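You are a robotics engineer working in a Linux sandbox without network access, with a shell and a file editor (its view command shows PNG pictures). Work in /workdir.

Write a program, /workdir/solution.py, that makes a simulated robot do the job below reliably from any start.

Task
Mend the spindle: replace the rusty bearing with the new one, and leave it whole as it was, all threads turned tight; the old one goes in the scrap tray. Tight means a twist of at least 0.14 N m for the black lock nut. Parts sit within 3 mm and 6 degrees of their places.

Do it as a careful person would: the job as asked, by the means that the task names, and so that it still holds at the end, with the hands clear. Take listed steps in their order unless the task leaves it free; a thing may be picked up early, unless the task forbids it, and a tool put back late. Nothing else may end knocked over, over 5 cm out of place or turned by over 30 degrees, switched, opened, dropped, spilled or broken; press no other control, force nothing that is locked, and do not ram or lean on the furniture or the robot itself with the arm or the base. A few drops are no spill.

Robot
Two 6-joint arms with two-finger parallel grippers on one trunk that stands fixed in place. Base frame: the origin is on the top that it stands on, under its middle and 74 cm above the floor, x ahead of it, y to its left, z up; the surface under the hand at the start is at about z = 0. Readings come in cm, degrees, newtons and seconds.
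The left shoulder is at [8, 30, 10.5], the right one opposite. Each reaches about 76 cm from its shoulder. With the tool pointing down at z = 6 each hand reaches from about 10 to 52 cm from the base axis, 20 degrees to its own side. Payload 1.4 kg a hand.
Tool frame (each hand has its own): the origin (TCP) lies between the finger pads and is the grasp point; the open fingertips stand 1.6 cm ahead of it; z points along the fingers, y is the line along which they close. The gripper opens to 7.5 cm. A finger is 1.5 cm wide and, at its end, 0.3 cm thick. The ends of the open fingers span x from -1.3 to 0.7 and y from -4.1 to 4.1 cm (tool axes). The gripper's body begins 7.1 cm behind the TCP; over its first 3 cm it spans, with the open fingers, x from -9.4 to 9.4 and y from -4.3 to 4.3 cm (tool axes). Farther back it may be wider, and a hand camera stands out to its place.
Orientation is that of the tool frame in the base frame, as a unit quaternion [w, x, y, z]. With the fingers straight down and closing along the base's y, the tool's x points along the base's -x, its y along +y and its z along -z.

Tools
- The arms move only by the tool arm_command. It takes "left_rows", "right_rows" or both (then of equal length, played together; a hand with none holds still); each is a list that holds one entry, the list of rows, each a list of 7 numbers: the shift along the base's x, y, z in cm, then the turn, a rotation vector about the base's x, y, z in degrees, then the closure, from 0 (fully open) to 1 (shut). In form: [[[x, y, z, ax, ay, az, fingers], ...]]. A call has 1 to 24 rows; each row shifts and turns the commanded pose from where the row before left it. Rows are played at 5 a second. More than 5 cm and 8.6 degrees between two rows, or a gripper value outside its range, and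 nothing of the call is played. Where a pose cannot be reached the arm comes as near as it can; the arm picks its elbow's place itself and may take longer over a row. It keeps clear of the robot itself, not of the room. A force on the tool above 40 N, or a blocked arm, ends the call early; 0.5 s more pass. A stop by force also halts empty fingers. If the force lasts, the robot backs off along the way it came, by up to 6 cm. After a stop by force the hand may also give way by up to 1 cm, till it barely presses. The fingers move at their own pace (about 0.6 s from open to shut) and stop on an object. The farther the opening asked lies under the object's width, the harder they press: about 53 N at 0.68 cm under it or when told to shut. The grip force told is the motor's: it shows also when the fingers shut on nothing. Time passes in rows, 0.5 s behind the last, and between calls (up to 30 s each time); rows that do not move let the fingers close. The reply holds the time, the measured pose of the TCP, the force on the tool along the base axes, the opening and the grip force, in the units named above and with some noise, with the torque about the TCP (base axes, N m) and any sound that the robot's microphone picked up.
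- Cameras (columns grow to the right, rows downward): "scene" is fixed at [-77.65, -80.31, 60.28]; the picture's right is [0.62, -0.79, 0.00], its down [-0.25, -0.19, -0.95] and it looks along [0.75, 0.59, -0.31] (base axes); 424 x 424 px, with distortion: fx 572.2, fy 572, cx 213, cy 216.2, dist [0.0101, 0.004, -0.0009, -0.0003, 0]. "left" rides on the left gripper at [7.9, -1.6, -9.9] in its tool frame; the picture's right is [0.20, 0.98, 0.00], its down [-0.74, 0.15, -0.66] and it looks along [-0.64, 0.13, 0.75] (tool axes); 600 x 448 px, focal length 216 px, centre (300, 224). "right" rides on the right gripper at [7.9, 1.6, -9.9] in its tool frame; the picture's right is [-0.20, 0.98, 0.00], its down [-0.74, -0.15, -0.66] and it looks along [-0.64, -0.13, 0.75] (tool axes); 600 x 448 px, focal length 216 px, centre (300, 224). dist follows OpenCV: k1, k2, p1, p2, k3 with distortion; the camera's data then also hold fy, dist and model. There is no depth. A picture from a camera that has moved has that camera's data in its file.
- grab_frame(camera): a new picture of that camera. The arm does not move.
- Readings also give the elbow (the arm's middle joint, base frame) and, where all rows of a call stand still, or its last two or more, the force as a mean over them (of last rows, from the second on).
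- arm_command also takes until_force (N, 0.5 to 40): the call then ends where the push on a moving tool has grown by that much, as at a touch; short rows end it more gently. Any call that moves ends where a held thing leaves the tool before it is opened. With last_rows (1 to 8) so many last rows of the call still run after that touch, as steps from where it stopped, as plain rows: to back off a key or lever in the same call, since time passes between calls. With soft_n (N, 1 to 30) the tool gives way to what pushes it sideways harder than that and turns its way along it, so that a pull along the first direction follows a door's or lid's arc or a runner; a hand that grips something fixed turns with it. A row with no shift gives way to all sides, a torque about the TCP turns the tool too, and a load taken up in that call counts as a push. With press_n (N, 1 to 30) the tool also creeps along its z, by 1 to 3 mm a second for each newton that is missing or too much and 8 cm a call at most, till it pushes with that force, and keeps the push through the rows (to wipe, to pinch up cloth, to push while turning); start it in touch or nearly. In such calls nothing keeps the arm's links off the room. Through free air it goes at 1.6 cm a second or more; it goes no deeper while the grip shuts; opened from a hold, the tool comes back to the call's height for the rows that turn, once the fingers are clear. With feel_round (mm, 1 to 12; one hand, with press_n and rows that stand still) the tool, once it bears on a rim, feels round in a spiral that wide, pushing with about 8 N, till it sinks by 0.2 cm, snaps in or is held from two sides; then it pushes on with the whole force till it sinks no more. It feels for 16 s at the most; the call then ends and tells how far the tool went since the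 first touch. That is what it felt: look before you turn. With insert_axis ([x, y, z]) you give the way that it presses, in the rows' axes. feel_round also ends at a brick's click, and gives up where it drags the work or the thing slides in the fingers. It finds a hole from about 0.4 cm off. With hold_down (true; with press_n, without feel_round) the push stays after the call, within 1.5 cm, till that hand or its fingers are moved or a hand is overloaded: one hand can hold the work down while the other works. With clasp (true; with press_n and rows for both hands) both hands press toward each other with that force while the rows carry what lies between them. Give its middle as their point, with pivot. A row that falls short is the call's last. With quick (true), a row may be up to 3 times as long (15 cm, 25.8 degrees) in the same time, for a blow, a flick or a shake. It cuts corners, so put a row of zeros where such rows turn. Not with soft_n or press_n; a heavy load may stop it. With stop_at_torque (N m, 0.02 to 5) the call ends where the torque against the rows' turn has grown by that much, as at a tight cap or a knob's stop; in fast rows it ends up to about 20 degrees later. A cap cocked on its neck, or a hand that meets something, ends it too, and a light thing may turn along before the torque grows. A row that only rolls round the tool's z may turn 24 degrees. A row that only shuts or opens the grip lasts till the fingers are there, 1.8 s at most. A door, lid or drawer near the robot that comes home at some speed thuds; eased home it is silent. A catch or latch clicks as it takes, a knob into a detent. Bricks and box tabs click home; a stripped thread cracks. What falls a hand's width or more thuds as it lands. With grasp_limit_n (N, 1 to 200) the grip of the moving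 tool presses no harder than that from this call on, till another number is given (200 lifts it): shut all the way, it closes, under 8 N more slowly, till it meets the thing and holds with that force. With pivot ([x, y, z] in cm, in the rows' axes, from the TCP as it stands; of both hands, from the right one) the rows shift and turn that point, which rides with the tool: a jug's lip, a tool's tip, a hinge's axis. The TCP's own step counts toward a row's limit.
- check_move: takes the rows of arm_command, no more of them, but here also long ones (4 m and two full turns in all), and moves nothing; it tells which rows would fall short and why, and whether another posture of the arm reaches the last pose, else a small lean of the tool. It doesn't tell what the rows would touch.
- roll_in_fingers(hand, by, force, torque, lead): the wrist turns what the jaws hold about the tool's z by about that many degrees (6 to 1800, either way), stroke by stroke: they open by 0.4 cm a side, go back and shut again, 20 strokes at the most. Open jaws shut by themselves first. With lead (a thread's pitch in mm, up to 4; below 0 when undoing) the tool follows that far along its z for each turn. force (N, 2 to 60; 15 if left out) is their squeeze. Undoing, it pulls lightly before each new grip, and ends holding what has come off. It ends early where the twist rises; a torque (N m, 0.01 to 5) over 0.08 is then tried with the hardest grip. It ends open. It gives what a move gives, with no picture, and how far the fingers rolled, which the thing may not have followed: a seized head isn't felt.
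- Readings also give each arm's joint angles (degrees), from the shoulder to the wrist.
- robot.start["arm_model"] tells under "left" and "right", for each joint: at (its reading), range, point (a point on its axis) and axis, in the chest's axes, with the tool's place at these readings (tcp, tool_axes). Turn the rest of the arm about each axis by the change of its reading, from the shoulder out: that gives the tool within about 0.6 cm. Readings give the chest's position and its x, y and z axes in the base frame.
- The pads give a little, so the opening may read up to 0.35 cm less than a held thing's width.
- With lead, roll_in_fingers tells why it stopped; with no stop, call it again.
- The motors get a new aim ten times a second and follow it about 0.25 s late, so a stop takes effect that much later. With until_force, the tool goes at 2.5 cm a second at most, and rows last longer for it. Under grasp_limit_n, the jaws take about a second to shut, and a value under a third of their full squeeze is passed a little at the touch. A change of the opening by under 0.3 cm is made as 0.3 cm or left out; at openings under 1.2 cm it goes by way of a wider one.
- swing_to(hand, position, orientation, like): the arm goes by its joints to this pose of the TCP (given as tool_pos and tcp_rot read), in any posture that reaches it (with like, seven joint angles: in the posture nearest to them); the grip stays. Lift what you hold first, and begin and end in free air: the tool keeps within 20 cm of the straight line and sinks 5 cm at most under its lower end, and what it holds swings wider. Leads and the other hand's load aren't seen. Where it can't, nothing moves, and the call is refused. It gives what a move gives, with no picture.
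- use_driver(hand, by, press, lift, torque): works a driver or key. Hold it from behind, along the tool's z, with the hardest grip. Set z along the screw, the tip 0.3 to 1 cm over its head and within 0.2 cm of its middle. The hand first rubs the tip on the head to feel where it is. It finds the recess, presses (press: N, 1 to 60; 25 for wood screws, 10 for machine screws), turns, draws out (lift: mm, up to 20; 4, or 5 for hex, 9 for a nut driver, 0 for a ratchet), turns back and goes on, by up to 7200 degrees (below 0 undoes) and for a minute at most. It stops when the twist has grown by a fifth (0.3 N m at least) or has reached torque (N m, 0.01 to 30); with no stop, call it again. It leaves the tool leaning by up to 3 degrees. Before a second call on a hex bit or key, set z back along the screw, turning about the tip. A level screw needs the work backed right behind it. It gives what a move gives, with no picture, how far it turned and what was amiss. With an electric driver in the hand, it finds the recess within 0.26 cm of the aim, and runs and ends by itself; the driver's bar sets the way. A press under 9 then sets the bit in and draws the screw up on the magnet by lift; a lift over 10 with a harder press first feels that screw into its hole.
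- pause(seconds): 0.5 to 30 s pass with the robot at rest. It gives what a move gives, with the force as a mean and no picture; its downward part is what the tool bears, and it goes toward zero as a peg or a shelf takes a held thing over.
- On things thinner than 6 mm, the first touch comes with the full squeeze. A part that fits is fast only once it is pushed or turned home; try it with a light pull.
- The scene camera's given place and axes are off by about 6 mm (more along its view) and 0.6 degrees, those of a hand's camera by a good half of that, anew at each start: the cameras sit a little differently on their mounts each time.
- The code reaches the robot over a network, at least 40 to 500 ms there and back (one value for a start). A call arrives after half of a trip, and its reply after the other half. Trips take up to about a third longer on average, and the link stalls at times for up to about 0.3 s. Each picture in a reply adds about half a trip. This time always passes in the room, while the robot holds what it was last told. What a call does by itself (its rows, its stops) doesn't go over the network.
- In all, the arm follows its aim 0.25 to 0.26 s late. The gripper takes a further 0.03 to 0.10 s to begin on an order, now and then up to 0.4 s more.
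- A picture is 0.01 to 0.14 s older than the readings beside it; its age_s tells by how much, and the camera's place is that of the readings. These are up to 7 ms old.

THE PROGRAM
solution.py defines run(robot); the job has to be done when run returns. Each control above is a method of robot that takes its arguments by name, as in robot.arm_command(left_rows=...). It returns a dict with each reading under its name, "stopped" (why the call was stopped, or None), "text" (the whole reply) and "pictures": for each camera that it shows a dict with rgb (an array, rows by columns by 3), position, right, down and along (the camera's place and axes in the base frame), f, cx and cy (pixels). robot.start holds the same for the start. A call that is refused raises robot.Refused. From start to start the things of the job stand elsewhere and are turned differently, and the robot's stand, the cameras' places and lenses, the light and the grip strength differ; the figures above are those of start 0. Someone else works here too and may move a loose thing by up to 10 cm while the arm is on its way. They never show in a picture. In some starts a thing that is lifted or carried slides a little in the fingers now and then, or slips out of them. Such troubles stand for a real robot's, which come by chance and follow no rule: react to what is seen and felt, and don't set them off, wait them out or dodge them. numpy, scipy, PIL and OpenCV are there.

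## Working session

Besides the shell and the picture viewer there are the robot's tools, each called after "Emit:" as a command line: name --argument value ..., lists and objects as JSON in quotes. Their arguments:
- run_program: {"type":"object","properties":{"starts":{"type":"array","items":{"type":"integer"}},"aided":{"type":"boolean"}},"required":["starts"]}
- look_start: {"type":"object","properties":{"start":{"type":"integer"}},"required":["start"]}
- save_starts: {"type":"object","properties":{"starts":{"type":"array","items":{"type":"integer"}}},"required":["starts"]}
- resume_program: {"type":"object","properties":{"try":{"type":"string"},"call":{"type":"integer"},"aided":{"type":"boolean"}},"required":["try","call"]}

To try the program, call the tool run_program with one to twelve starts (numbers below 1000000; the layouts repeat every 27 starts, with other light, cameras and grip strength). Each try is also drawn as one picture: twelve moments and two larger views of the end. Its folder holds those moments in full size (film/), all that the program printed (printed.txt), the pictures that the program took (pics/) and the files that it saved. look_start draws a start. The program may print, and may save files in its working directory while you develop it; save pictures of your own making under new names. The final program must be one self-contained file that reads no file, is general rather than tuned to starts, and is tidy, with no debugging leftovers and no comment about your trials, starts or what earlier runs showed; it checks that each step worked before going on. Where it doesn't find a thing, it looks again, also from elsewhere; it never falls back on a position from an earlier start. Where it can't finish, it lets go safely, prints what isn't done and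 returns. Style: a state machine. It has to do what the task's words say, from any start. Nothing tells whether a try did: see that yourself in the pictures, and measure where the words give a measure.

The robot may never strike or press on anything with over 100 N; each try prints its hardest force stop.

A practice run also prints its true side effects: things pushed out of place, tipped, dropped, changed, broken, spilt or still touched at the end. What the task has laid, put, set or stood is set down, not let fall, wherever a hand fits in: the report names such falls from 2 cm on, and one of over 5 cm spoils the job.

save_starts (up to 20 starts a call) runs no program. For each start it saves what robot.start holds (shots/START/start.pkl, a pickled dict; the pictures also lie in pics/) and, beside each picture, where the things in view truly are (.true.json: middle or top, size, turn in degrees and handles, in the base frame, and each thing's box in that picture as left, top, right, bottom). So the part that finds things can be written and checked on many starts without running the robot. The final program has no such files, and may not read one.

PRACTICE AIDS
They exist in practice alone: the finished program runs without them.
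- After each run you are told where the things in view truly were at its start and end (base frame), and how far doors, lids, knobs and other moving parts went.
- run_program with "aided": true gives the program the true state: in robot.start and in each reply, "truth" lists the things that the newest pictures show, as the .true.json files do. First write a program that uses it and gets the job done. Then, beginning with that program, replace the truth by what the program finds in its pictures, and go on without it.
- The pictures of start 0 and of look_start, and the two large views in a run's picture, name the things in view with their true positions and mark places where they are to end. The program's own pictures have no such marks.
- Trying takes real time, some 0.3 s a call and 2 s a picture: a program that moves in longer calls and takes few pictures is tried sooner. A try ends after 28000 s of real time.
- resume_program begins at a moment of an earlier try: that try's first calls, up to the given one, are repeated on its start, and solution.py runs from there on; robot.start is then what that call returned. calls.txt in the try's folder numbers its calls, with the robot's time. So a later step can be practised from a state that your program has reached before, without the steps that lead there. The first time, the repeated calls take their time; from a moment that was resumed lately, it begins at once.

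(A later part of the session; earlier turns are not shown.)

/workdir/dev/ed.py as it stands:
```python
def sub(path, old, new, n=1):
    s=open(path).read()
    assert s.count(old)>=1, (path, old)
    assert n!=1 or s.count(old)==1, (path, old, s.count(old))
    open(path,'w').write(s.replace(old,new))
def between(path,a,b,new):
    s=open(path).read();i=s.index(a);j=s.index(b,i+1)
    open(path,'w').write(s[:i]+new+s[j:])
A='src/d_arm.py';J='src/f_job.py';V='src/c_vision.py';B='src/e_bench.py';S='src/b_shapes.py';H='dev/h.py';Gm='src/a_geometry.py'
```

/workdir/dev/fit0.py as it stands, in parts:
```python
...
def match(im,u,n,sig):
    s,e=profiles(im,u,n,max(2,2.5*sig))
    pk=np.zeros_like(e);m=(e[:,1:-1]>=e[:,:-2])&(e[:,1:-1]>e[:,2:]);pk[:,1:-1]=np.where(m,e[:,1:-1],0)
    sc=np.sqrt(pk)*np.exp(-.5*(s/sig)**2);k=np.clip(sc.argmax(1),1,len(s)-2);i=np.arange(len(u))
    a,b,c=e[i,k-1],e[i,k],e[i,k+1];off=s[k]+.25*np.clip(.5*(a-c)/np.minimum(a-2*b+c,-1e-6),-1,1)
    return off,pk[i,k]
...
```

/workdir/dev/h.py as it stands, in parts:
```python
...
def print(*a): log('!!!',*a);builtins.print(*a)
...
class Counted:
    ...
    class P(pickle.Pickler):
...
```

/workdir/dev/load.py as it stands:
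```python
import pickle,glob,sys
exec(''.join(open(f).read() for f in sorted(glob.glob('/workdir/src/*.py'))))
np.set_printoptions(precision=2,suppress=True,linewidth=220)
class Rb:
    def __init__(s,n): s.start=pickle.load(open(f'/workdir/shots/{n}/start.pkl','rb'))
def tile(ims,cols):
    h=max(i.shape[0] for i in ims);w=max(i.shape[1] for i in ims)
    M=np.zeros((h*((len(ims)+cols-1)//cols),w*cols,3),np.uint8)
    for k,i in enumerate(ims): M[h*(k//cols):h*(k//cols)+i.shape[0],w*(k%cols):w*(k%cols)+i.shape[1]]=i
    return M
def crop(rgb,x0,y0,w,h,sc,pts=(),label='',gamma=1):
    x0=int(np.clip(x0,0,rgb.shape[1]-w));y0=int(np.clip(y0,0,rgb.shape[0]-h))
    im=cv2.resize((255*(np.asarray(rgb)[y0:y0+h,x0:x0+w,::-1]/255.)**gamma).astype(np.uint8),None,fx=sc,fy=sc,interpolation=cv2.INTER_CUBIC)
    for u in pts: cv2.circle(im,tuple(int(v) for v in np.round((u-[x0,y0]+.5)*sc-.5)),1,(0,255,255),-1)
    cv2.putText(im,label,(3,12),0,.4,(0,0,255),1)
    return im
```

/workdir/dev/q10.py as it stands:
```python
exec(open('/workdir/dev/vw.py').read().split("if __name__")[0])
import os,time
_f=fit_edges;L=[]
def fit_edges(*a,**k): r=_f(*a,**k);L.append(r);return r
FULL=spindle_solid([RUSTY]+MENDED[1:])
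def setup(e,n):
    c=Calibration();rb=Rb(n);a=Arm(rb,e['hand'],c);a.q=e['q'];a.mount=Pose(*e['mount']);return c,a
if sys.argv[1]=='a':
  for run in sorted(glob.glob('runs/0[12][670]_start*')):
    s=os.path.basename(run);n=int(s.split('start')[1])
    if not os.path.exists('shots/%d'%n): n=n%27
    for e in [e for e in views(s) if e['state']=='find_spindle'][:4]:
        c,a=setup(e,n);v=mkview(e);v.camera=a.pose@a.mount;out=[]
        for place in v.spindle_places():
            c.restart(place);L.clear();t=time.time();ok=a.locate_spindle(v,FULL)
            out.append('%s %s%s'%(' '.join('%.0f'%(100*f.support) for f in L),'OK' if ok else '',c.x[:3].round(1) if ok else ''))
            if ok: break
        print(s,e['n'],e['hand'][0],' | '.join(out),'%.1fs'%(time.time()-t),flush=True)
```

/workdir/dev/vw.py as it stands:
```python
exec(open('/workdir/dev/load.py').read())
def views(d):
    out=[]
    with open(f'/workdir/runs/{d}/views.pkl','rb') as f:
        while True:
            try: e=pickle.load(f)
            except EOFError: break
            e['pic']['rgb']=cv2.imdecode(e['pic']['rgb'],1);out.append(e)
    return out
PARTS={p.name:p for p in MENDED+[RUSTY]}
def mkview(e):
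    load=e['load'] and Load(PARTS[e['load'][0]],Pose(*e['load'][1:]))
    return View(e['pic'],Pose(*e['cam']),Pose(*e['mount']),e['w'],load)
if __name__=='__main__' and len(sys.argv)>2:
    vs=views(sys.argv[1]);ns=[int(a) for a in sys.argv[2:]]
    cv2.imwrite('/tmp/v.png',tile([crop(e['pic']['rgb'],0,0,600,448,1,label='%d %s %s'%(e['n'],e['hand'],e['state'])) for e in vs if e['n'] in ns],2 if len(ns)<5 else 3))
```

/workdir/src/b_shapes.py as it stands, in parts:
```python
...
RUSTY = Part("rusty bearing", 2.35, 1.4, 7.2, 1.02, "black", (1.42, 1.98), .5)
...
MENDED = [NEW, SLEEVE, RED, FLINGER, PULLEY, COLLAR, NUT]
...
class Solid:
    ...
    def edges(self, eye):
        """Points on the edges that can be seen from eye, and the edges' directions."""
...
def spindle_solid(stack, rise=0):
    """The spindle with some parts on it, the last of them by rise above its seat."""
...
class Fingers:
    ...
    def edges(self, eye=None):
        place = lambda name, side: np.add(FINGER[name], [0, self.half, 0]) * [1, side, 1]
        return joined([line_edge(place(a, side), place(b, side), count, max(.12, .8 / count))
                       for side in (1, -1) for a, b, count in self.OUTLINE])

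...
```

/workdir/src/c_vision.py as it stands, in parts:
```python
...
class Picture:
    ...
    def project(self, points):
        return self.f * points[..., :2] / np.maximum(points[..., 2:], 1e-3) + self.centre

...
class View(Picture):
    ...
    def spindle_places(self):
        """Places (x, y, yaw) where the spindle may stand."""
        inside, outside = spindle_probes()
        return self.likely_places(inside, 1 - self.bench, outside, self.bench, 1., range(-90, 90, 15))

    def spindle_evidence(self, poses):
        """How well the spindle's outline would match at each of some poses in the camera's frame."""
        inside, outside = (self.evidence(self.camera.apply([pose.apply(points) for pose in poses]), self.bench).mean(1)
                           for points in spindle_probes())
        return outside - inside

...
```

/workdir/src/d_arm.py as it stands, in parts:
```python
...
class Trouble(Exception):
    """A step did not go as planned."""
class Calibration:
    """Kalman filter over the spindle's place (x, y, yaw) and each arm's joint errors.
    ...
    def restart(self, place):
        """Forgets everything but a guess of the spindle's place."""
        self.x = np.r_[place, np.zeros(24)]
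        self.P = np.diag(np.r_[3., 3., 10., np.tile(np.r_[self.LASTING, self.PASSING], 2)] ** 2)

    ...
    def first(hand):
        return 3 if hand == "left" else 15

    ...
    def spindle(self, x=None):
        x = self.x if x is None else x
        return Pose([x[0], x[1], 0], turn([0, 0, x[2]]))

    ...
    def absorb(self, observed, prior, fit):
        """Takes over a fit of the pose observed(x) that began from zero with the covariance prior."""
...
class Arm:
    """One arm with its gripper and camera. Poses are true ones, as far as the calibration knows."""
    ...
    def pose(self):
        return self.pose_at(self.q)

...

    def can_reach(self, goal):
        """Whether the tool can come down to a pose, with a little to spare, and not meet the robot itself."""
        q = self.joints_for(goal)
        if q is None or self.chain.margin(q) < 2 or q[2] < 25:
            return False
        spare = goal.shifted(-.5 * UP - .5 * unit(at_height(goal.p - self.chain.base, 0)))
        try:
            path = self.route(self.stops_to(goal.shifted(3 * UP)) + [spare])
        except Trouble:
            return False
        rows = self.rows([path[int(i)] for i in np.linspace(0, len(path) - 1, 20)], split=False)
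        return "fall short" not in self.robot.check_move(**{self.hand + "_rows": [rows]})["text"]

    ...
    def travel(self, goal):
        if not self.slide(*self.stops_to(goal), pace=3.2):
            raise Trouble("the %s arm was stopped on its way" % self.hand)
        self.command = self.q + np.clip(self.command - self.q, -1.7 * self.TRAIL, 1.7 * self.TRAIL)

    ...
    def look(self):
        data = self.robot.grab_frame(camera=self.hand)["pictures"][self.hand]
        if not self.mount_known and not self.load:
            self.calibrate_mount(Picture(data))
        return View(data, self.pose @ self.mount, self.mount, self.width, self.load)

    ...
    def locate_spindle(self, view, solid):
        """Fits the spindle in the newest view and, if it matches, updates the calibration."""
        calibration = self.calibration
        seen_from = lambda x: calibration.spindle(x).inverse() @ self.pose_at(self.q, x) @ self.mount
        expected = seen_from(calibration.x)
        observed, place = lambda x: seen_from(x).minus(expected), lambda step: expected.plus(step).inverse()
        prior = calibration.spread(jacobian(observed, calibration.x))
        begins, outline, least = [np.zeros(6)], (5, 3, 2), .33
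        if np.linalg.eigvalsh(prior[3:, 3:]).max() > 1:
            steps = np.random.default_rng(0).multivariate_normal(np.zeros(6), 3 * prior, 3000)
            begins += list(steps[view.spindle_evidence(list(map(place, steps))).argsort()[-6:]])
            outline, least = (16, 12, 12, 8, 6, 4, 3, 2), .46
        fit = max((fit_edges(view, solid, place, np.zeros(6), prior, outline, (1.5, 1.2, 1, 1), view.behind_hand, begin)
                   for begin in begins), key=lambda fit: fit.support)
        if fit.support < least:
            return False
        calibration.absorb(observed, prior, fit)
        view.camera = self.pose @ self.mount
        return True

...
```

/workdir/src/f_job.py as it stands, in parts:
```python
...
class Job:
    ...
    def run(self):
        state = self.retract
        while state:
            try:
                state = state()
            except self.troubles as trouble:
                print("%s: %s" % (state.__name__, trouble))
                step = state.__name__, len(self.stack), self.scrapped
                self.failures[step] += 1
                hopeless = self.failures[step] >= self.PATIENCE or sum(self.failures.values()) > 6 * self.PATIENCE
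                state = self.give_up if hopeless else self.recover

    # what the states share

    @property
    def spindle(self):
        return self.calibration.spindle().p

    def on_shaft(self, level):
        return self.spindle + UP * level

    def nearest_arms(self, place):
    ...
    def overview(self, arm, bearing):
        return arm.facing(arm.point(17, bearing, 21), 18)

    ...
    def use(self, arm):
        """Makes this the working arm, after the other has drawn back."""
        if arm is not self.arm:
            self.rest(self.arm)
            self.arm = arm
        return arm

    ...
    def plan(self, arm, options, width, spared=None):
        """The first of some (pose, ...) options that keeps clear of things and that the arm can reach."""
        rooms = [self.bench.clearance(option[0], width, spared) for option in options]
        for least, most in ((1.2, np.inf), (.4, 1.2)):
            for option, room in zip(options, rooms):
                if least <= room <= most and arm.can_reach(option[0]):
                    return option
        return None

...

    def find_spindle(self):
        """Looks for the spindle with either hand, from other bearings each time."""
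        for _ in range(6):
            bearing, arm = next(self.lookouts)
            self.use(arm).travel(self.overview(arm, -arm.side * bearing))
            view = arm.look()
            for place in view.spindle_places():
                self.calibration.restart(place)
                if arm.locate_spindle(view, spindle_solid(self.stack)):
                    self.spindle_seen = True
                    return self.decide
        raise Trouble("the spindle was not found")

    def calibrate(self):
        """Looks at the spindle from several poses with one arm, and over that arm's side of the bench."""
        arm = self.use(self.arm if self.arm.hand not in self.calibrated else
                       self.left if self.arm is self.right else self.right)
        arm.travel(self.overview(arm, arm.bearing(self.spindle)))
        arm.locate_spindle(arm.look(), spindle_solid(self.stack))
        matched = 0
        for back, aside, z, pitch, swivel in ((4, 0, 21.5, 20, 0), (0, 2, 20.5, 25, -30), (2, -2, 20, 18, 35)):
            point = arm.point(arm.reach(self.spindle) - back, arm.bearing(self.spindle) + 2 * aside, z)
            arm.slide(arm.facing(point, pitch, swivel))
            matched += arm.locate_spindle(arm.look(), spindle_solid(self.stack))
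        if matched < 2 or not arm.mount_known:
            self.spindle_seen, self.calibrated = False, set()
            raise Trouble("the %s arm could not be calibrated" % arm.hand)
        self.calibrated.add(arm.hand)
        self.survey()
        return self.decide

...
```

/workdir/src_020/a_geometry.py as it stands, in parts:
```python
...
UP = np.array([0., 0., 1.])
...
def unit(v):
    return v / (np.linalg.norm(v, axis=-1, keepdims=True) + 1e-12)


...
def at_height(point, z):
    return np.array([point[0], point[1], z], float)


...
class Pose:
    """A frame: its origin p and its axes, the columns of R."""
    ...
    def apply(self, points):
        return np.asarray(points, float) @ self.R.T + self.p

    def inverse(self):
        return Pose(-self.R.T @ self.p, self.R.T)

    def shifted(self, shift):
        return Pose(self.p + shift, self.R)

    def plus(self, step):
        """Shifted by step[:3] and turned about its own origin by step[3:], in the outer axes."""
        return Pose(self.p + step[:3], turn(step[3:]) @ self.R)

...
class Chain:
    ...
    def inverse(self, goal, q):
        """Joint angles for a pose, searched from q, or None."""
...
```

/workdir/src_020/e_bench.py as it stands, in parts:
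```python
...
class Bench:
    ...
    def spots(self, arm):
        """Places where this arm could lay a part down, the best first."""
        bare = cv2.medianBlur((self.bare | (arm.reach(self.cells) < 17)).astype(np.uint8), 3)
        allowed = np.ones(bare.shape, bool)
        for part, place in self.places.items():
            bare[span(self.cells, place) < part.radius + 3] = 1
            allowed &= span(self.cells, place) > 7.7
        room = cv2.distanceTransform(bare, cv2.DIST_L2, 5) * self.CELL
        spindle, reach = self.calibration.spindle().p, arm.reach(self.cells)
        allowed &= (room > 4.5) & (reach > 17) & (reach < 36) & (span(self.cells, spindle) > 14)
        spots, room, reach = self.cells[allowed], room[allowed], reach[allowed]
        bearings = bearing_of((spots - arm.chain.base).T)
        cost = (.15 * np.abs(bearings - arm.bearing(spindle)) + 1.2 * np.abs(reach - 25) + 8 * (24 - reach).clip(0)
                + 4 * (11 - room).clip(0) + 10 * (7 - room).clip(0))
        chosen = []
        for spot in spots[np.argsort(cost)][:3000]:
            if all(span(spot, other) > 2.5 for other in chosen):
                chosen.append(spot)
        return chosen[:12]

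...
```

```bash
cd /workdir && export OMP_NUM_THREADS=1 OPENBLAS_NUM_THREADS=1 && sed -i "s#sorted(glob.glob('runs/0\[12\]\[670\]_start\*'))#sorted(glob.glob('runs/01[67]_start*')+glob.glob('runs/020_start*'))#" dev/q10.py && python3 dev/q10.py a
```

```text
016_start1 4 l 41 41 42 41 41 40 40  | 37 39 39 37 37 38 36  | 22 21 38 37 38 21 38  0.7s
016_start1 7 r 76 77 76 76 77 76 76 OK[15.4 -5.1 -2.1] 0.8s
016_start11 4 l 76 76 76 76 75 75 75 OK[15.   4.7 -0.9] 0.8s
016_start17 4 l 80 80 81 80 80 80 80 OK[14.4 -5.6  0.5] 0.8s
016_start2 4 l 83 83 83 83 84 83 83 OK[14.3 -5.8  1.3] 0.8s
016_start20 4 l 64 64 64 64 63 64 65 OK[12.3  3.4 -1.1] 0.8s
016_start23 4 l 77 77 77 77 77 77 77 OK[14.1  4.1  3.7] 0.8s
016_start24 4 l 15 15 15 16 15 15 16  | 13 13 13 13 13 13 13  0.8s
016_start24 7 r 18 18 18 18 18 18 18  | 12 16 16 16 16 16 16  | 21 27 25 12 25 50 12 OK[14.1 -3.9 38.7] 0.8s
016_start24 10 l 15 18 17 17 17 15 17  | 58 58 58 58 58 59 59 OK[13.7 -5.1 -3.8] 0.8s
016_start25 4 l 74 74 74 74 74 74 73 OK[15.7  4.3 -1.1] 0.8s
016_start27 4 l 86 86 86 86 86 86 86 OK[14.6 -5.6  0.5] 0.8s
016_start3 4 l 72 73 73 72 73 73 73 OK[14.9  4.6 -0. ] 0.8s
016_start4 4 l 16 17 16 16 15 16 15  | 12 11 9 13 12 13 20  | 16 15 14 14 15 12 15  0.8s
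016_start4 7 r 79 78 79 78 78 79 79 OK[ 15.2 -10.1  -0.6] 0.8s
016_start7 4 l 13 13 14 13 13 13 13  | 24 27 25 28 31 24 29  | 16 21 16 18 20 16 19  0.8s
016_start7 7 r 71 71 71 71 71 72 72 OK[ 15.2 -10.    1. ] 0.8s
017_start13 8 l 72 71 72 71 72 71 72 OK[14.   4.2 -2.5] 0.8s
017_start17 8 l 83 83 83 82 82 83 82 OK[14.4 -5.4  0.7] 0.8s
017_start21 8 l 65 65 65 65 65 65 65 OK[14.1  4.2 -3.3] 0.8s
017_start22 8 l 81 81 81 81 81 81 81 OK[14.4  4.5 -0.2] 0.8s
017_start24 8 l 24 25 23 23 25 26 26  | 15 17 15 56 15 14 15 OK[12.2 -4.1 -6. ] 0.8s
017_start25 8 l 74 73 74 73 73 73 73 OK[15.6  4.4 -1.1] 0.8s
017_start26 8 l 29 30 30 30 30 30 30  | 16 17 16 17 19 19 17  | 19 19 17 17 17 22 17  0.8s
017_start26 11 r 81 81 81 81 82 81 82 OK[13.2 -4.1 -1. ] 0.8s
017_start28 8 l 38 38 39 39 39 38 39  | 17 49 17 56 46 38 38 OK[16.8 -1.7  7.5] 0.8s
017_start28 11 r 83 83 82 82 83 83 83 OK[15.3 -5.1 -1.8] 0.8s
017_start3 8 l 74 74 74 74 75 74 74 OK[15.   4.7  0.1] 0.8s
017_start5 8 l 61 63 62 61 62 62 62 OK[14.   3.7 -2.7] 0.8s
017_start5 21 r 20 20 21 21 20 19 19  | 22 25 20 22 23 22 19  | 20 20 22 20 21 20 20  0.7s
017_start5 24 l 63 63 63 62 64 63 63 OK[13.8  4.3 -2.6] 0.8s
017_start7 8 l 26 27 26 24 23 26 23  | 14 11 14 13 13 19 16  | 12 15 17 21 13 23 15  0.7s
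017_start7 11 r 72 72 72 72 72 72 72 OK[ 15.5 -10.2  -0.9] 0.8s
017_start9 8 l 84 84 84 84 84 85 85 OK[13.5 -5.4 -0.8] 0.7s
020_start1004 8 l 82 82 82 83 82 82 82 OK[13.8  4.4 -3.1] 0.8s
020_start1019 8 l 70 70 70 70 69 69 69 OK[12.   4.4 -1.7] 0.7s
020_start1019 11 r 41 43 38 64 41 39 40 OK[  15.5    5.  -102.4] 0.7s
020_start1019 38 l 62 60 63 62 62 63 63 OK[12.5  4.7 -0.6] 0.8s
020_start1019 41 r 81 81 81 81 81 81 82 OK[16.1  5.1 -1.1] 0.8s
020_start30 8 l 74 74 73 74 73 74 74 OK[15.   4.7  0.4] 0.8s
020_start32 8 l 65 66 67 65 66 65 66 OK[14.1  3.7 -2.7] 0.8s
020_start33 8 l 78 79 78 77 77 78 78 OK[15.  -5.2  0.9] 0.7s
020_start35 8 l 41 41 40 40 40 41 40  | 83 83 83 83 83 82 83 OK[14.  -5.2  1.4] 0.7s
020_start37 8 l 39 39 39 40 39 40 40  | 69 66 68 68 68 68 68 OK[16.1 -4.3 -0.9] 0.7s
020_start39 8 l 71 71 70 71 71 71 71 OK[14.1  4.2 -1.5] 0.7s
020_start41 8 l 31 31 31 31 31 30 31  | 14 17 16 17 17 11 17  | 80 81 81 81 81 81 81 OK[15.2 -5.1 -1.6] 0.8s
020_start42 8 l 86 85 86 86 86 86 86 OK[14.  -5.8  0.4] 0.7s
020_start43 8 l 73 73 73 73 73 72 73 OK[14.7  5.   3.1] 0.8s
020_start45 8 l 84 84 85 85 85 84 85 OK[16.1 -4.8  3.6] 0.8s
```

```bash
cd /workdir && export OMP_NUM_THREADS=1 OPENBLAS_NUM_THREADS=1 && cat > dev/q10.py <<'E'
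exec(open('/workdir/dev/vw.py').read().split("if __name__")[0])
import os,time
_f=fit_edges;L=[]
def fit_edges(*a,**k): r=_f(*a,**k);L.append((r,np.sqrt(r.x@np.linalg.solve(a[4],r.x))));return r
FULL=spindle_solid([RUSTY]+MENDED[1:])
def setup(e,n):
    c=Calibration();rb=Rb(n);a=Arm(rb,e['hand'],c);a.q=e['q'];a.mount=Pose(*e['mount']);return c,a
if sys.argv[1]=='a':
  for s,k in [('016_start1',4),('016_start24',7),('016_start24',10),('016_start7',4),('017_start24',8),('017_start28',8),('017_start26',8),('017_start5',21),('017_start5',8),('020_start1019',8),('020_start1019',11),('020_start1019',38),('020_start41',8),('016_start4',4),('016_start20',4)]:
    n=int(s.split('start')[1])
    if not os.path.exists('shots/%d'%n): n=n%27
    for e in [e for e in views(s) if e['n']==k]:
        c,a=setup(e,n);v=mkview(e);v.camera=a.pose@a.mount;out=[]
        for place in v.spindle_places():
          for q in(0,90):
            c.restart(place+[0,0,q]);L.clear();t=time.time();ok=a.locate_spindle(v,FULL)
            f,m=max(L,key=lambda f:f[0].support)
            out.append('%.2f/%d m%.1f %s'%(f.support,f.count,m,c.x[:3].round(0) if ok else ''))
        print(s,e['n'],e['hand'][0],' | '.join(out),flush=True)
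E
python3 dev/q10.py a
```

```text
016_start1 4 l 0.42/719 m2.4  | 0.33/787 m2.3  | 0.39/702 m2.6  | 0.34/783 m2.4  | 0.38/696 m3.5  | 0.33/682 m3.2 
016_start24 7 r 0.18/818 m1.5  | 0.17/855 m0.7  | 0.16/836 m1.8  | 0.16/828 m2.2  | 0.50/801 m1.5 [14. -4. 39.] | 0.27/801 m1.5 
016_start24 10 l 0.18/859 m2.3  | 0.17/849 m2.7  | 0.59/815 m2.1 [14. -5. -4.] | 0.45/851 m2.0  | 0.14/850 m0.4  | 0.16/853 m0.3 
016_start7 4 l 0.14/774 m0.7  | 0.14/780 m0.6  | 0.31/819 m1.6  | 0.27/870 m1.3  | 0.21/452 m0.6  | 0.21/621 m1.9 
017_start24 8 l 0.26/795 m0.6  | 0.65/706 m1.5 [15. -5. -2.] | 0.56/683 m4.9 [12. -4. -6.] | 0.40/707 m4.8  | 0.64/706 m2.6 [14. -5. -3.] | 0.37/705 m2.0 
017_start28 8 l 0.39/756 m2.0  | 0.32/847 m1.3  | 0.56/754 m4.0 [17. -2.  8.] | 0.28/689 m2.2  | 0.18/834 m0.3  | 0.20/848 m0.7 
017_start26 8 l 0.30/581 m1.0  | 0.86/530 m0.7 [14. -6.  1.] | 0.19/837 m1.1  | 0.20/848 m0.9  | 0.22/837 m1.9  | 0.18/867 m1.5 
017_start5 21 r 0.21/822 m1.5  | 0.40/495 m5.0  | 0.25/354 m1.0  | 0.23/377 m1.1  | 0.22/674 m1.1  | 0.25/361 m2.2 
017_start5 8 l 0.63/777 m0.7 [14.  4. -3.] | 0.41/781 m1.1  | 0.61/777 m5.6 [14.  3. -2.] | 0.25/817 m4.1  | 0.61/777 m5.3 [13.  3. -6.] | 0.42/779 m5.3 
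020_start1019 8 l 0.70/637 m3.3 [12.  4. -2.] | 0.29/692 m1.2  | 0.17/206 m1.7  | 0.15/171 m1.4  | 0.14/828 m0.7  | 0.17/870 m1.6 
020_start1019 11 r 0.64/649 m2.1 [  16.    5. -102.] | 0.83/663 m1.9 [16.  5. -1.] | 0.83/663 m3.1 [16.  5. -1.] | 0.63/646 m3.2 [15.  5. 78.] | 0.14/518 m0.7  | 0.15/625 m1.0 
020_start1019 38 l 0.63/790 m3.3 [12.  5. -1.] | 0.24/820 m1.3  | 0.55/791 m4.0 [13.  4. -1.] | 0.31/865 m1.9  | 0.14/229 m0.9  | 0.16/178 m0.8 
020_start41 8 l 0.31/658 m2.1  | 0.81/650 m2.0 [15. -5. -1.] | 0.17/653 m3.1  | 0.17/590 m2.6  | 0.81/649 m3.3 [15. -5. -2.] | 0.35/648 m2.7 
016_start4 4 l 0.17/824 m1.3  | 0.17/858 m1.7  | 0.20/281 m2.2  | 0.12/649 m1.3  | 0.16/814 m0.8  | 0.16/821 m1.1 
016_start20 4 l 0.65/635 m3.0 [12.  3. -1.] | 0.44/712 m1.7  | 0.32/681 m5.5  | 0.26/250 m1.3  | 0.55/668 m3.3 [ 12.   5. -56.] | 0.56/639 m3.2 [12.  5. 41.]
```

```bash
cd /workdir && export OMP_NUM_THREADS=1 OPENBLAS_NUM_THREADS=1 && python3 - <<'E'
exec(open('dev/ed.py').read())
between(J,'''    def find_spindle(self):''','''    def calibrate(self):''','''    def find_spindle(self):
        """Looks for the spindle with either hand, from other bearings each time, and once more facing it."""
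        for _ in range(6):
            bearing, arm = next(self.lookouts)
            if self.spot_spindle(arm, -arm.side * bearing) and self.spot_spindle(arm, arm.bearing(self.spindle)):
                self.spindle_seen = True
                return self.decide
        raise Trouble("the spindle was not found")

    def spot_spindle(self, arm, bearing):
        """Begins the calibration afresh with what looks most like the spindle from above a bearing."""
        def support(place):
            self.calibration.restart(place)
            return arm.locate_spindle(view, spindle_solid(self.stack))

        self.use(arm).travel(self.overview(arm, bearing))
        view = arm.look()
        places = [place + [0, 0, quarter] for place in view.spindle_places() for quarter in (0, 90)]
        return places and support(max(places, key=support))

''')
sub(J,"matched += arm.locate_spindle(arm.look(), spindle_solid(self.stack))","matched += arm.locate_spindle(arm.look(), spindle_solid(self.stack)) > 0")
sub(A,'''"""Fits the spindle in the newest view and, if it matches, updates the calibration."""''','''"""Fits the spindle in the newest view and updates the calibration. Gives the support, or 0 for no match."""''')
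sub(A,'''        if fit.support < least:
            return False
        calibration.absorb(observed, prior, fit)
        view.camera = self.pose @ self.mount
        return True''','''        if fit.support < least:
            return 0
        calibration.absorb(observed, prior, fit)
        view.camera = self.pose @ self.mount
        return fit.support''')
sub(B,'''        cost = (.15''','''        room -= .15 * (25 - arm.load.pitch)          # the less the tool leans, the farther its body stands out
        cost = (.15''')
sub(A,'''    def can_reach(self, goal):
        """Whether the tool can come down to a pose, with a little to spare, and not meet the robot itself."""''','''    def can_reach(self, goal, spare):
        """Whether the tool can come down to a pose, with so much to spare, and not meet the robot itself."""''')
sub(A,'''        spare = goal.shifted(-.5 * UP - .5 * unit(at_height(goal.p - self.chain.base, 0)))''','''        beyond = goal.shifted(-.5 * UP - spare * unit(at_height(goal.p - self.chain.base, 0)))''')
sub(A,"+ [spare])","+ [beyond])")
sub(J,'''        for least, most in ((1.2, np.inf), (.4, 1.2)):''','''        spare = .7 + .3 * self.failures[self.step(self.pick)]
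        for least, most in ((1.2, np.inf), (.4, 1.2)):''')
sub(J,"arm.can_reach(option[0])","arm.can_reach(option[0], spare)")
sub(J,'''                step = state.__name__, len(self.stack), self.scrapped
''','''                step = self.step(state)
''')
sub(J,'''    # what the states share
''','''    def step(self, state):
        """What tells one use of a state from the others."""
        return state.__name__, len(self.stack), self.scrapped

    # what the states share
''')
E
cat >> dev/q10.py <<'E'
if sys.argv[1]=='b':
  rng=np.random.default_rng(1);res=[]
  for run in sorted(glob.glob('runs/017_start*')+glob.glob('runs/020_start*')):
    s=os.path.basename(run);n=int(s.split('start')[1])
    if not os.path.exists('shots/%d'%n): n=n%27
    vs=[e for e in views(s) if e['state']=='calibrate'];first=vs[0]['hand'];vs=[e for e in vs if e['hand']!=first];e=vs[0];out=[]
    for k in range(5):
        c,a=setup(e,n);c.x=vs[3]['x'].copy();i=c.first(e['hand'])
        c.x[i:i+6]+=rng.normal(size=6)*c.LASTING*1.8*(k>0 or n!=1019)
        c.P[:3,:3]=np.diag([.8,.8,1.2])**2
        v=mkview(e);v.camera=a.pose@a.mount;L.clear();ok=a.locate_spindle(v,FULL)
        cam=c.spindle().inverse()@a.pose@a.mount;ref=c.spindle(e['x']).inverse()@Pose(*e['cam'])
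        out.append('%.2f>%.2f d%.2f'%(L[0][0].support,ok,np.linalg.norm(cam.p-ref.p)));res.append((L[0][0].support>.46,ok>0))
    print(s,e['hand'],' | '.join(out),flush=True)
  print(np.mean(res,0))
E
python3 dev/q10.py b
```

```text
017_start13 right 0.61>0.62 d0.51 | 0.62>0.62 d0.25 | 0.60>0.61 d0.12 | 0.20>0.61 d0.43 | 0.15>0.60 d0.58
017_start17 right 0.78>0.78 d0.06 | 0.77>0.78 d0.15 | 0.78>0.78 d0.12 | 0.76>0.76 d0.13 | 0.77>0.77 d0.16
017_start21 right 0.78>0.78 d0.51 | 0.77>0.78 d0.26 | 0.78>0.78 d0.46 | 0.77>0.77 d0.64 | 0.78>0.79 d0.39
017_start22 right 0.75>0.76 d0.33 | 0.73>0.74 d0.08 | 0.74>0.75 d0.45 | 0.74>0.75 d0.17 | 0.74>0.74 d0.15
017_start24 right 0.47>0.48 d1.68 | 0.75>0.76 d0.26 | 0.76>0.76 d0.35 | 0.76>0.76 d0.22 | 0.76>0.76 d0.29
017_start25 right 0.68>0.69 d0.68 | 0.67>0.68 d0.31 | 0.67>0.68 d0.61 | 0.68>0.69 d0.67 | 0.18>0.68 d0.66
017_start26 left 0.27>0.80 d0.19 | 0.80>0.80 d0.06 | 0.18>0.78 d0.97 | 0.39>0.80 d0.30 | 0.80>0.81 d0.18
017_start28 left 0.74>0.75 d1.45 | 0.57>0.62 d1.19 | 0.41>0.00 d1.88 | 0.43>0.46 d1.23 | 0.77>0.77 d1.56
017_start3 right 0.81>0.82 d0.66 | 0.80>0.80 d0.28 | 0.82>0.83 d0.57 | 0.80>0.80 d0.28 | 0.81>0.81 d0.45
017_start5 right 0.50>0.51 d2.55 | 0.63>0.64 d0.24 | 0.65>0.66 d0.07 | 0.65>0.65 d0.14 | 0.65>0.65 d0.11
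017_start7 left 0.83>0.83 d0.48 | 0.83>0.83 d0.31 | 0.84>0.84 d0.57 | 0.83>0.83 d0.56 | 0.83>0.84 d0.43
017_start9 right 0.67>0.68 d0.41 | 0.70>0.71 d0.12 | 0.71>0.71 d0.25 | 0.67>0.67 d0.38 | 0.67>0.68 d0.44
020_start1004 right 0.76>0.76 d0.05 | 0.77>0.77 d0.30 | 0.76>0.77 d0.09 | 0.76>0.76 d0.04 | 0.76>0.77 d0.08
020_start1019 left 0.08>0.69 d3.94 | 0.03>0.70 d3.96 | 0.16>0.70 d3.90 | 0.03>0.00 d2.39 | 0.15>0.51 d4.05
020_start30 right 0.81>0.81 d0.27 | 0.81>0.82 d0.38 | 0.81>0.81 d0.37 | 0.22>0.81 d0.40 | 0.81>0.81 d0.25
020_start32 right 0.86>0.86 d0.37 | 0.30>0.85 d0.11 | 0.85>0.86 d0.21 | 0.86>0.86 d0.41 | 0.86>0.86 d0.27
020_start33 right 0.18>0.75 d0.17 | 0.74>0.75 d0.16 | 0.75>0.75 d0.19 | 0.75>0.76 d0.05 | 0.76>0.76 d0.06
020_start35 right 0.76>0.76 d0.22 | 0.77>0.77 d0.15 | 0.48>0.49 d1.51 | 0.33>0.78 d0.19 | 0.77>0.77 d0.11
020_start37 right 0.80>0.81 d0.16 | 0.79>0.80 d0.25 | 0.78>0.78 d0.26 | 0.80>0.80 d0.18 | 0.80>0.80 d0.20
020_start39 right 0.30>0.81 d0.31 | 0.81>0.82 d0.41 | 0.82>0.82 d0.34 | 0.21>0.81 d0.15 | 0.81>0.81 d0.28
020_start41 right 0.15>0.62 d0.39 | 0.13>0.63 d0.10 | 0.63>0.64 d0.12 | 0.15>0.62 d0.37 | 0.17>0.64 d0.04
020_start42 right 0.60>0.61 d0.15 | 0.57>0.58 d0.73 | 0.59>0.59 d0.50 | 0.59>0.59 d0.56 | 0.58>0.59 d0.39
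020_start43 right 0.81>0.81 d0.38 | 0.15>0.81 d0.25 | 0.80>0.81 d0.26 | 0.80>0.81 d0.08 | 0.80>0.80 d0.05
020_start45 right 0.74>0.74 d0.03 | 0.75>0.75 d0.12 | 0.74>0.75 d0.16 | 0.14>0.61 d0.45 | 0.74>0.75 d0.03
[0.79 0.98]
```

```bash
cd /workdir && export OMP_NUM_THREADS=1 OPENBLAS_NUM_THREADS=1 && python3 - <<'E'
exec(open('dev/ed.py').read())
sub(A,'''            steps = np.random.default_rng(0).multivariate_normal(np.zeros(6), 3 * prior, 3000)
''','''            prior, outline, least = 4 * prior, (16, 12, 12, 8, 6, 4, 3, 2), .46
            steps = np.random.default_rng(0).multivariate_normal(np.zeros(6), prior, 4000)
''')
sub(A,'''            outline, least = (16, 12, 12, 8, 6, 4, 3, 2), .46
        fit''','''        fit''')
E
python3 dev/q10.py b | cut -c1-140; python3 dev/q10.py a
```

```text
017_start13 right 0.59>0.60 d0.59 | 0.60>0.61 d0.37 | 0.61>0.61 d0.29 | 0.15>0.60 d0.47 | 0.16>0.61 d0.62
017_start17 right 0.79>0.79 d0.07 | 0.78>0.78 d0.13 | 0.78>0.78 d0.11 | 0.77>0.77 d0.11 | 0.77>0.77 d0.14
017_start21 right 0.77>0.78 d0.53 | 0.78>0.78 d0.35 | 0.77>0.78 d0.48 | 0.77>0.77 d0.63 | 0.78>0.78 d0.44
017_start22 right 0.76>0.76 d0.36 | 0.76>0.76 d0.17 | 0.75>0.76 d0.41 | 0.75>0.75 d0.24 | 0.75>0.75 d0.23
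017_start24 right 0.76>0.76 d0.26 | 0.75>0.76 d0.32 | 0.75>0.76 d0.36 | 0.76>0.76 d0.28 | 0.75>0.77 d0.34
017_start25 right 0.68>0.68 d0.71 | 0.68>0.69 d0.52 | 0.68>0.68 d0.68 | 0.67>0.68 d0.70 | 0.20>0.68 d0.69
017_start26 left 0.26>0.80 d0.09 | 0.79>0.80 d0.05 | 0.22>0.80 d0.54 | 0.37>0.80 d0.25 | 0.80>0.80 d0.06
017_start28 left 0.41>0.00 d2.53 | 0.40>0.00 d1.22 | 0.40>0.00 d1.88 | 0.40>0.00 d3.20 | 0.49>0.50 d1.99
017_start3 right 0.81>0.82 d0.58 | 0.81>0.81 d0.34 | 0.82>0.82 d0.54 | 0.81>0.81 d0.33 | 0.82>0.82 d0.46
017_start5 right 0.64>0.65 d0.44 | 0.66>0.66 d0.06 | 0.66>0.66 d0.08 | 0.65>0.66 d0.10 | 0.65>0.66 d0.12
017_start7 left 0.84>0.84 d0.50 | 0.83>0.83 d0.38 | 0.83>0.84 d0.58 | 0.84>0.84 d0.53 | 0.83>0.84 d0.44
017_start9 right 0.69>0.70 d0.35 | 0.70>0.71 d0.16 | 0.70>0.71 d0.26 | 0.70>0.71 d0.28 | 0.69>0.69 d0.38
020_start1004 right 0.77>0.78 d0.16 | 0.77>0.77 d0.29 | 0.77>0.77 d0.16 | 0.77>0.77 d0.13 | 0.77>0.77 d0.17
020_start1019 left 0.14>0.71 d3.95 | 0.07>0.71 d3.95 | 0.69>0.70 d3.93 | 0.02>0.70 d3.95 | 0.70>0.70 d3.93
020_start30 right 0.81>0.81 d0.33 | 0.81>0.81 d0.40 | 0.81>0.81 d0.41 | 0.25>0.82 d0.41 | 0.81>0.81 d0.31
020_start32 right 0.86>0.86 d0.37 | 0.30>0.86 d0.19 | 0.86>0.86 d0.27 | 0.85>0.86 d0.40 | 0.86>0.86 d0.30
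020_start33 right 0.18>0.75 d0.17 | 0.74>0.75 d0.17 | 0.75>0.75 d0.19 | 0.76>0.76 d0.11 | 0.76>0.76 d0.12
020_start35 right 0.78>0.78 d0.17 | 0.77>0.78 d0.15 | 0.77>0.77 d0.14 | 0.78>0.78 d0.17 | 0.78>0.78 d0.12
020_start37 right 0.79>0.79 d0.20 | 0.78>0.79 d0.26 | 0.78>0.78 d0.25 | 0.78>0.79 d0.21 | 0.79>0.79 d0.22
020_start39 right 0.81>0.83 d0.37 | 0.81>0.82 d0.44 | 0.82>0.83 d0.38 | 0.24>0.82 d0.29 | 0.82>0.83 d0.35
020_start41 right 0.14>0.63 d0.12 | 0.08>0.64 d0.11 | 0.64>0.64 d0.13 | 0.17>0.63 d0.11 | 0.19>0.64 d0.04
020_start42 right 0.59>0.60 d0.27 | 0.58>0.59 d0.52 | 0.58>0.59 d0.46 | 0.58>0.59 d0.39 | 0.58>0.58 d0.42
020_start43 right 0.81>0.81 d0.33 | 0.81>0.81 d0.24 | 0.81>0.81 d0.25 | 0.80>0.80 d0.03 | 0.80>0.81 d0.09
020_start45 right 0.74>0.75 d0.05 | 0.75>0.75 d0.10 | 0.74>0.74 d0.12 | 0.14>0.74 d0.03 | 0.74>0.75 d0.06
[0.82 0.97]
016_start1 4 l 0.48/734 m2.5 [18. -6.  4.] | 0.34/779 m1.4  | 0.46/727 m2.8  | 0.34/779 m1.3  | 0.45/723 m3.2  | 0.47/730 m4.1 [ 16.  -6. 180.]
016_start24 7 r 0.76/803 m2.4 [13. -4.  0.] | 0.18/862 m1.6  | 0.20/746 m3.0  | 0.19/825 m1.5  | 0.75/803 m2.4 [13. -4.  0.] | 0.75/805 m2.2 [ 15.  -4. 175.]
016_start24 10 l 0.16/842 m1.6  | 0.20/855 m2.1  | 0.59/815 m1.1 [14. -5. -4.] | 0.45/849 m1.0  | 0.15/848 m0.8  | 0.17/852 m0.5 
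016_start7 4 l 0.24/856 m3.2  | 0.23/714 m3.6  | 0.25/826 m0.7  | 0.26/864 m1.5  | 0.25/337 m2.0  | 0.23/644 m1.5 
017_start24 8 l 0.31/722 m1.5  | 0.65/704 m0.8 [15. -5. -2.] | 0.65/706 m2.6 [13. -5. -6.] | 0.32/673 m2.4  | 0.66/705 m1.4 [14. -5. -3.] | 0.30/727 m2.0 
017_start28 8 l 0.46/797 m2.5 [18. -6.  4.] | 0.31/839 m1.0  | 0.39/783 m2.7  | 0.32/838 m1.6  | 0.19/809 m1.9  | 0.20/854 m1.9 
017_start26 8 l 0.43/586 m2.5  | 0.86/530 m0.4 [14. -5.  1.] | 0.20/817 m1.8  | 0.20/855 m1.8  | 0.21/812 m1.5  | 0.19/857 m2.3 
017_start5 21 r 0.21/812 m2.1  | 0.23/838 m2.4  | 0.24/360 m0.6  | 0.21/379 m0.7  | 0.23/376 m1.2  | 0.25/367 m1.1 
017_start5 8 l 0.64/777 m0.4 [14.  4. -3.] | 0.41/781 m0.6  | 0.62/774 m2.9 [14.  3. -2.] | 0.28/845 m2.7  | 0.63/777 m2.7 [13.  4. -6.] | 0.32/828 m3.1 
020_start1019 8 l 0.70/637 m1.7 [12.  4. -2.] | 0.30/704 m1.7  | 0.70/639 m3.2 [12.  5. -3.] | 0.26/639 m3.4  | 0.15/796 m2.0  | 0.16/868 m1.0 
020_start1019 11 r 0.64/650 m1.1 [  16.    5. -102.] | 0.83/663 m1.0 [16.  5. -1.] | 0.83/663 m1.6 [16.  5. -1.] | 0.65/648 m1.6 [15.  5. 78.] | 0.18/595 m2.3  | 0.20/609 m2.3 
020_start1019 38 l 0.65/789 m1.7 [12.  5. -1.] | 0.45/796 m1.9  | 0.66/789 m2.1 [12.  5. -1.] | 0.46/796 m2.3 [ 12.   5. 101.] | 0.16/244 m0.6  | 0.43/819 m3.4 
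020_start41 8 l 0.35/649 m1.7  | 0.82/650 m1.1 [15. -5. -1.] | 0.81/650 m4.0 [14. -5. -5.] | 0.22/679 m2.7  | 0.82/650 m1.7 [15. -5. -2.] | 0.35/645 m1.5 
016_start4 4 l 0.18/712 m1.8  | 0.19/857 m1.0  | 0.23/361 m1.2  | 0.15/684 m1.7  | 0.18/836 m2.4  | 0.19/858 m1.6 
016_start20 4 l 0.84/643 m1.9 [12.  5. -1.] | 0.43/715 m1.7  | 0.87/643 m3.2 [11.  5. -3.] | 0.39/632 m3.4  | 0.79/641 m3.0 [11.  5. -5.] | 0.85/643 m3.2 [13.  5.  1.]
```

```bash
cd /workdir && export OMP_NUM_THREADS=1 OPENBLAS_NUM_THREADS=1 && cat >> dev/q10.py <<'E'
if sys.argv[1]=='c':
    s='017_start28';n=28
    vs=[e for e in views(s) if e['state']=='calibrate'];first=vs[0]['hand'];vs=[e for e in vs if e['hand']!=first];e=vs[0];ims=[]
    c,a=setup(e,n);c.x=vs[3]['x'].copy();c.P[:3,:3]=np.diag([.8,.8,1.2])**2
    v=mkview(e);v.camera=a.pose@a.mount;ex=c.spindle().inverse()@v.camera;ok=a.locate_spindle(v,FULL)
    print([round(f[0].support,2) for f in L])
    P=ex.plus(max(L,key=lambda f:f[0].support)[0].x);pts=v.project(P.inverse().apply(FULL.edges(P.p)[0]))
    m=pts.mean(0)-100
    cv2.imwrite('/tmp/v.png',tile([crop(v.rgb,*m,200,200,3,pts),crop(np.dstack([v.bench*255]*3),*m,200,200,3)],2))
E
python3 dev/q10.py c
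```

```text
[np.float64(1.0), np.float64(0.41), np.float64(0.42), np.float64(0.42), np.float64(0.41), np.float64(0.41), np.float64(0.41), np.float64(0.41)]
```

View /tmp/v.png

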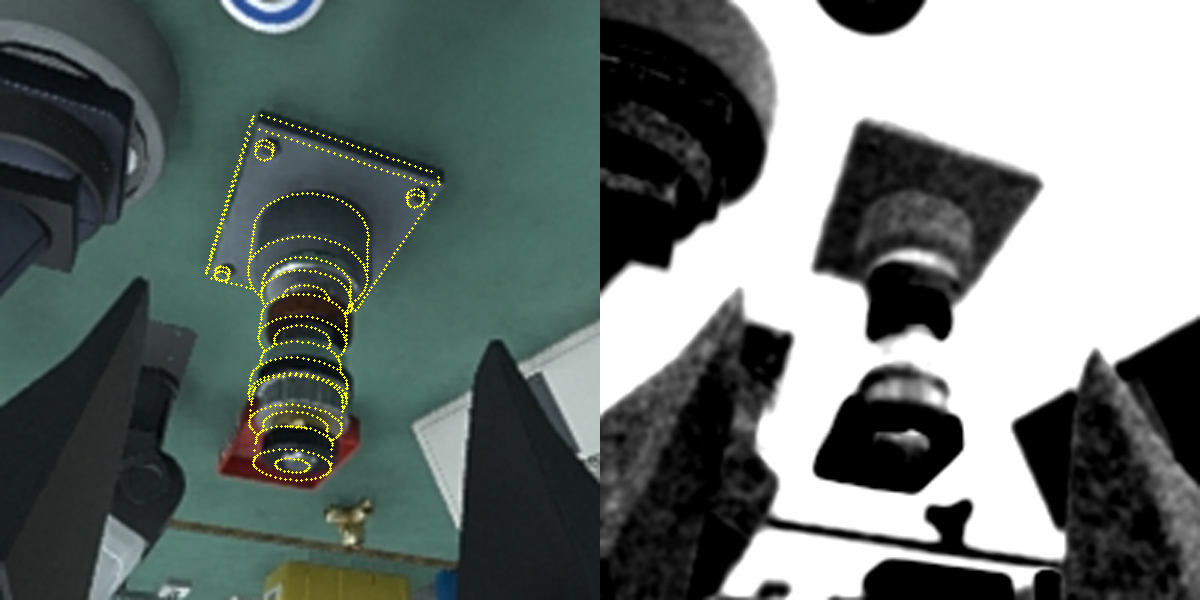

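```bash
cd /workdir && export OMP_NUM_THREADS=1 OPENBLAS_NUM_THREADS=1 && grep -n -A22 "def locate_spindle" src/d_arm.py && python3 - <<'E'
exec(open('dev/ed.py').read())
between(A,'''        begins, outline, least = [np.zeros(6)]''','''        if fit.support < least:''','''        rough = np.linalg.eigvalsh(prior[3:, 3:]).max() > 1
        prior *= 4 if rough else 1

        def best_fit(begins, outline, edges):
            fits = (fit_edges(view, solid, place, np.zeros(6), prior, outline, edges, view.behind_hand, begin)
                    for begin in begins)
            return max(fits, key=lambda fit: fit.support)

        if rough:
            draw = np.random.default_rng(0).multivariate_normal
            steps = draw(np.zeros(6), prior, 4000)
            steps = steps[view.spindle_evidence(list(map(place, steps))).argsort()[-5:]]
            fit = best_fit([np.zeros(6), *steps], (16, 12, 12, 8, 6, 4, 3, 2), (1.5, 1.2))
            fit = best_fit([fit.x, *draw(fit.x, 200 * fit.covariance, 12)], (), (2, 1.5, 1.5, 1.2, 1, 1))
        else:
            fit = best_fit([np.zeros(6)], (5, 3, 2), (1.5, 1.2, 1, 1))
''')
sub(A,"if fit.support < least:","if fit.support < (.48 if rough else .33):")
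E
python3 dev/q10.py b | cut -c1-140 | grep -E "start(28|13|42|1019|41|5) |^\["; time python3 dev/q10.py a
```

```text
330:    def locate_spindle(self, view, solid):
331-        """Fits the spindle in the newest view and updates the calibration. Gives the support, or 0 for no match."""
332-        calibration = self.calibration
333-        seen_from = lambda x: calibration.spindle(x).inverse() @ self.pose_at(self.q, x) @ self.mount
334-        expected = seen_from(calibration.x)
335-        observed, place = lambda x: seen_from(x).minus(expected), lambda step: expected.plus(step).inverse()
336-        prior = calibration.spread(jacobian(observed, calibration.x))
337-        begins, outline, least = [np.zeros(6)], (5, 3, 2), .33
338-        if np.linalg.eigvalsh(prior[3:, 3:]).max() > 1:
339-            prior, outline, least = 4 * prior, (16, 12, 12, 8, 6, 4, 3, 2), .46
340-            steps = np.random.default_rng(0).multivariate_normal(np.zeros(6), prior, 4000)
341-            begins += list(steps[view.spindle_evidence(list(map(place, steps))).argsort()[-6:]])
342-        fit = max((fit_edges(view, solid, place, np.zeros(6), prior, outline, (1.5, 1.2, 1, 1), view.behind_hand, begin)
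343-                   for begin in begins), key=lambda fit: fit.support)
344-        if fit.support < least:
345-            return 0
346-        calibration.absorb(observed, prior, fit)
347-        view.camera = self.pose @ self.mount
348-        return fit.support
349-
350-    def locate_load(self, view):
351-        """Finds how the held part now sits in the fingers. Tells whether it was seen."""
352-        part, solid = self.load.part, part_solid(self.load.part)
017_start13 right 0.60>0.60 d0.61 | 0.59>0.61 d0.39 | 0.60>0.60 d0.31 | 0.15>0.60 d0.49 | 0.16>0.59 d0.61
017_start28 left 0.42>0.78 d1.41 | 0.36>0.78 d1.41 | 0.39>0.78 d1.42 | 0.34>0.78 d1.42 | 0.43>0.78 d1.48
017_start5 right 0.64>0.66 d0.43 | 0.66>0.67 d0.07 | 0.66>0.66 d0.11 | 0.66>0.66 d0.09 | 0.65>0.66 d0.11
020_start1019 left 0.13>0.71 d3.93 | 0.07>0.71 d3.95 | 0.68>0.71 d3.92 | 0.02>0.70 d3.95 | 0.56>0.71 d3.93
020_start41 right 0.13>0.64 d0.10 | 0.08>0.65 d0.26 | 0.63>0.65 d0.23 | 0.17>0.63 d0.11 | 0.18>0.65 d0.13
020_start42 right 0.58>0.59 d0.42 | 0.59>0.58 d0.49 | 0.59>0.58 d0.74 | 0.59>0.58 d0.75 | 0.59>0.58 d0.51
[0.81 1.  ]
016_start1 4 l 0.75/716 m1.0 [17. -4.  5.] | 0.38/699 m1.3  | 0.79/735 m1.8 [17. -4.  5.] | 0.39/851 m3.1  | 0.79/735 m2.5 [18. -4.  6.] | 0.78/736 m3.5 [ 15.  -5. 181.]
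016_start24 7 r 0.76/803 m2.4 [13. -4.  0.] | 0.19/863 m1.6  | 0.25/768 m3.1  | 0.24/807 m2.4  | 0.76/803 m2.4 [13. -4.  0.] | 0.76/806 m2.2 [ 15.  -4. 175.]
016_start24 10 l 0.19/870 m2.2  | 0.18/856 m2.4  | 0.60/815 m1.1 [14. -5. -4.] | 0.45/850 m1.0  | 0.20/882 m3.4  | 0.19/867 m2.1 
016_start7 4 l 0.28/852 m3.3  | 0.24/714 m3.6  | 0.30/815 m1.7  | 0.28/853 m1.9  | 0.28/342 m2.8  | 0.26/394 m3.6 
017_start24 8 l 0.43/709 m1.3  | 0.65/705 m0.8 [15. -5. -2.] | 0.66/705 m2.7 [13. -5. -6.] | 0.47/699 m2.9  | 0.66/706 m1.4 [14. -5. -3.] | 0.33/735 m2.0 
017_start28 8 l 0.78/800 m1.0 [17. -4.  5.] | 0.37/768 m1.1  | 0.78/800 m2.4 [18. -4.  6.] | 0.37/813 m2.0  | 0.20/811 m2.0  | 0.21/848 m3.6 
017_start26 8 l 0.43/426 m3.0  | 0.86/530 m0.4 [14. -5.  1.] | 0.20/813 m2.1  | 0.21/851 m4.0  | 0.20/820 m2.2  | 0.20/884 m3.5 
017_start5 21 r 0.24/813 m2.4  | 0.24/836 m2.3  | 0.24/320 m2.3  | 0.22/683 m2.3  | 0.22/684 m1.7  | 0.24/268 m1.9 
017_start5 8 l 0.63/777 m0.4 [14.  4. -3.] | 0.42/784 m0.6  | 0.61/777 m2.8 [14.  3. -2.] | 0.32/795 m2.9  | 0.63/775 m2.7 [13.  4. -6.] | 0.41/781 m2.7 
020_start1019 8 l 0.70/640 m1.7 [12.  5. -2.] | 0.35/666 m1.1  | 0.71/640 m3.2 [12.  5. -3.] | 0.22/76 m1.0  | 0.18/799 m1.9  | 0.17/849 m1.6 
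020_start1019 11 r 0.58/675 m1.0 [ 16.   5. -93.] | 0.83/662 m1.0 [16.  5. -1.] | 0.83/662 m1.6 [16.  5. -1.] | 0.65/648 m1.6 [15.  5. 78.] | 0.19/521 m2.3  | 0.20/607 m2.5 
020_start1019 38 l 0.66/786 m2.0 [12.  5. -1.] | 0.46/794 m1.9  | 0.65/786 m2.4 [12.  5. -1.] | 0.45/795 m2.3  | 0.24/101 m2.0  | 0.44/819 m3.4 
020_start41 8 l 0.36/688 m3.4  | 0.82/649 m1.1 [15. -5. -1.] | 0.21/805 m3.5  | 0.27/592 m2.7  | 0.82/649 m1.7 [15. -5. -2.] | 0.39/608 m1.4 
016_start4 4 l 0.21/707 m1.9  | 0.19/857 m1.0  | 0.22/360 m1.2  | 0.33/30 m2.2  | 0.16/808 m1.6  | 0.18/858 m1.5 
016_start20 4 l 0.87/643 m2.0 [12.  5. -1.] | 0.46/674 m1.9  | 0.87/643 m3.2 [11.  5. -3.] | 0.55/629 m3.3 [11.  5. 92.] | 0.87/643 m3.2 [11.  5. -5.] | 0.87/643 m3.2 [12.  5.  1.]
real	2m44.669s
user	2m39.659s
sys	0m0.615s
```

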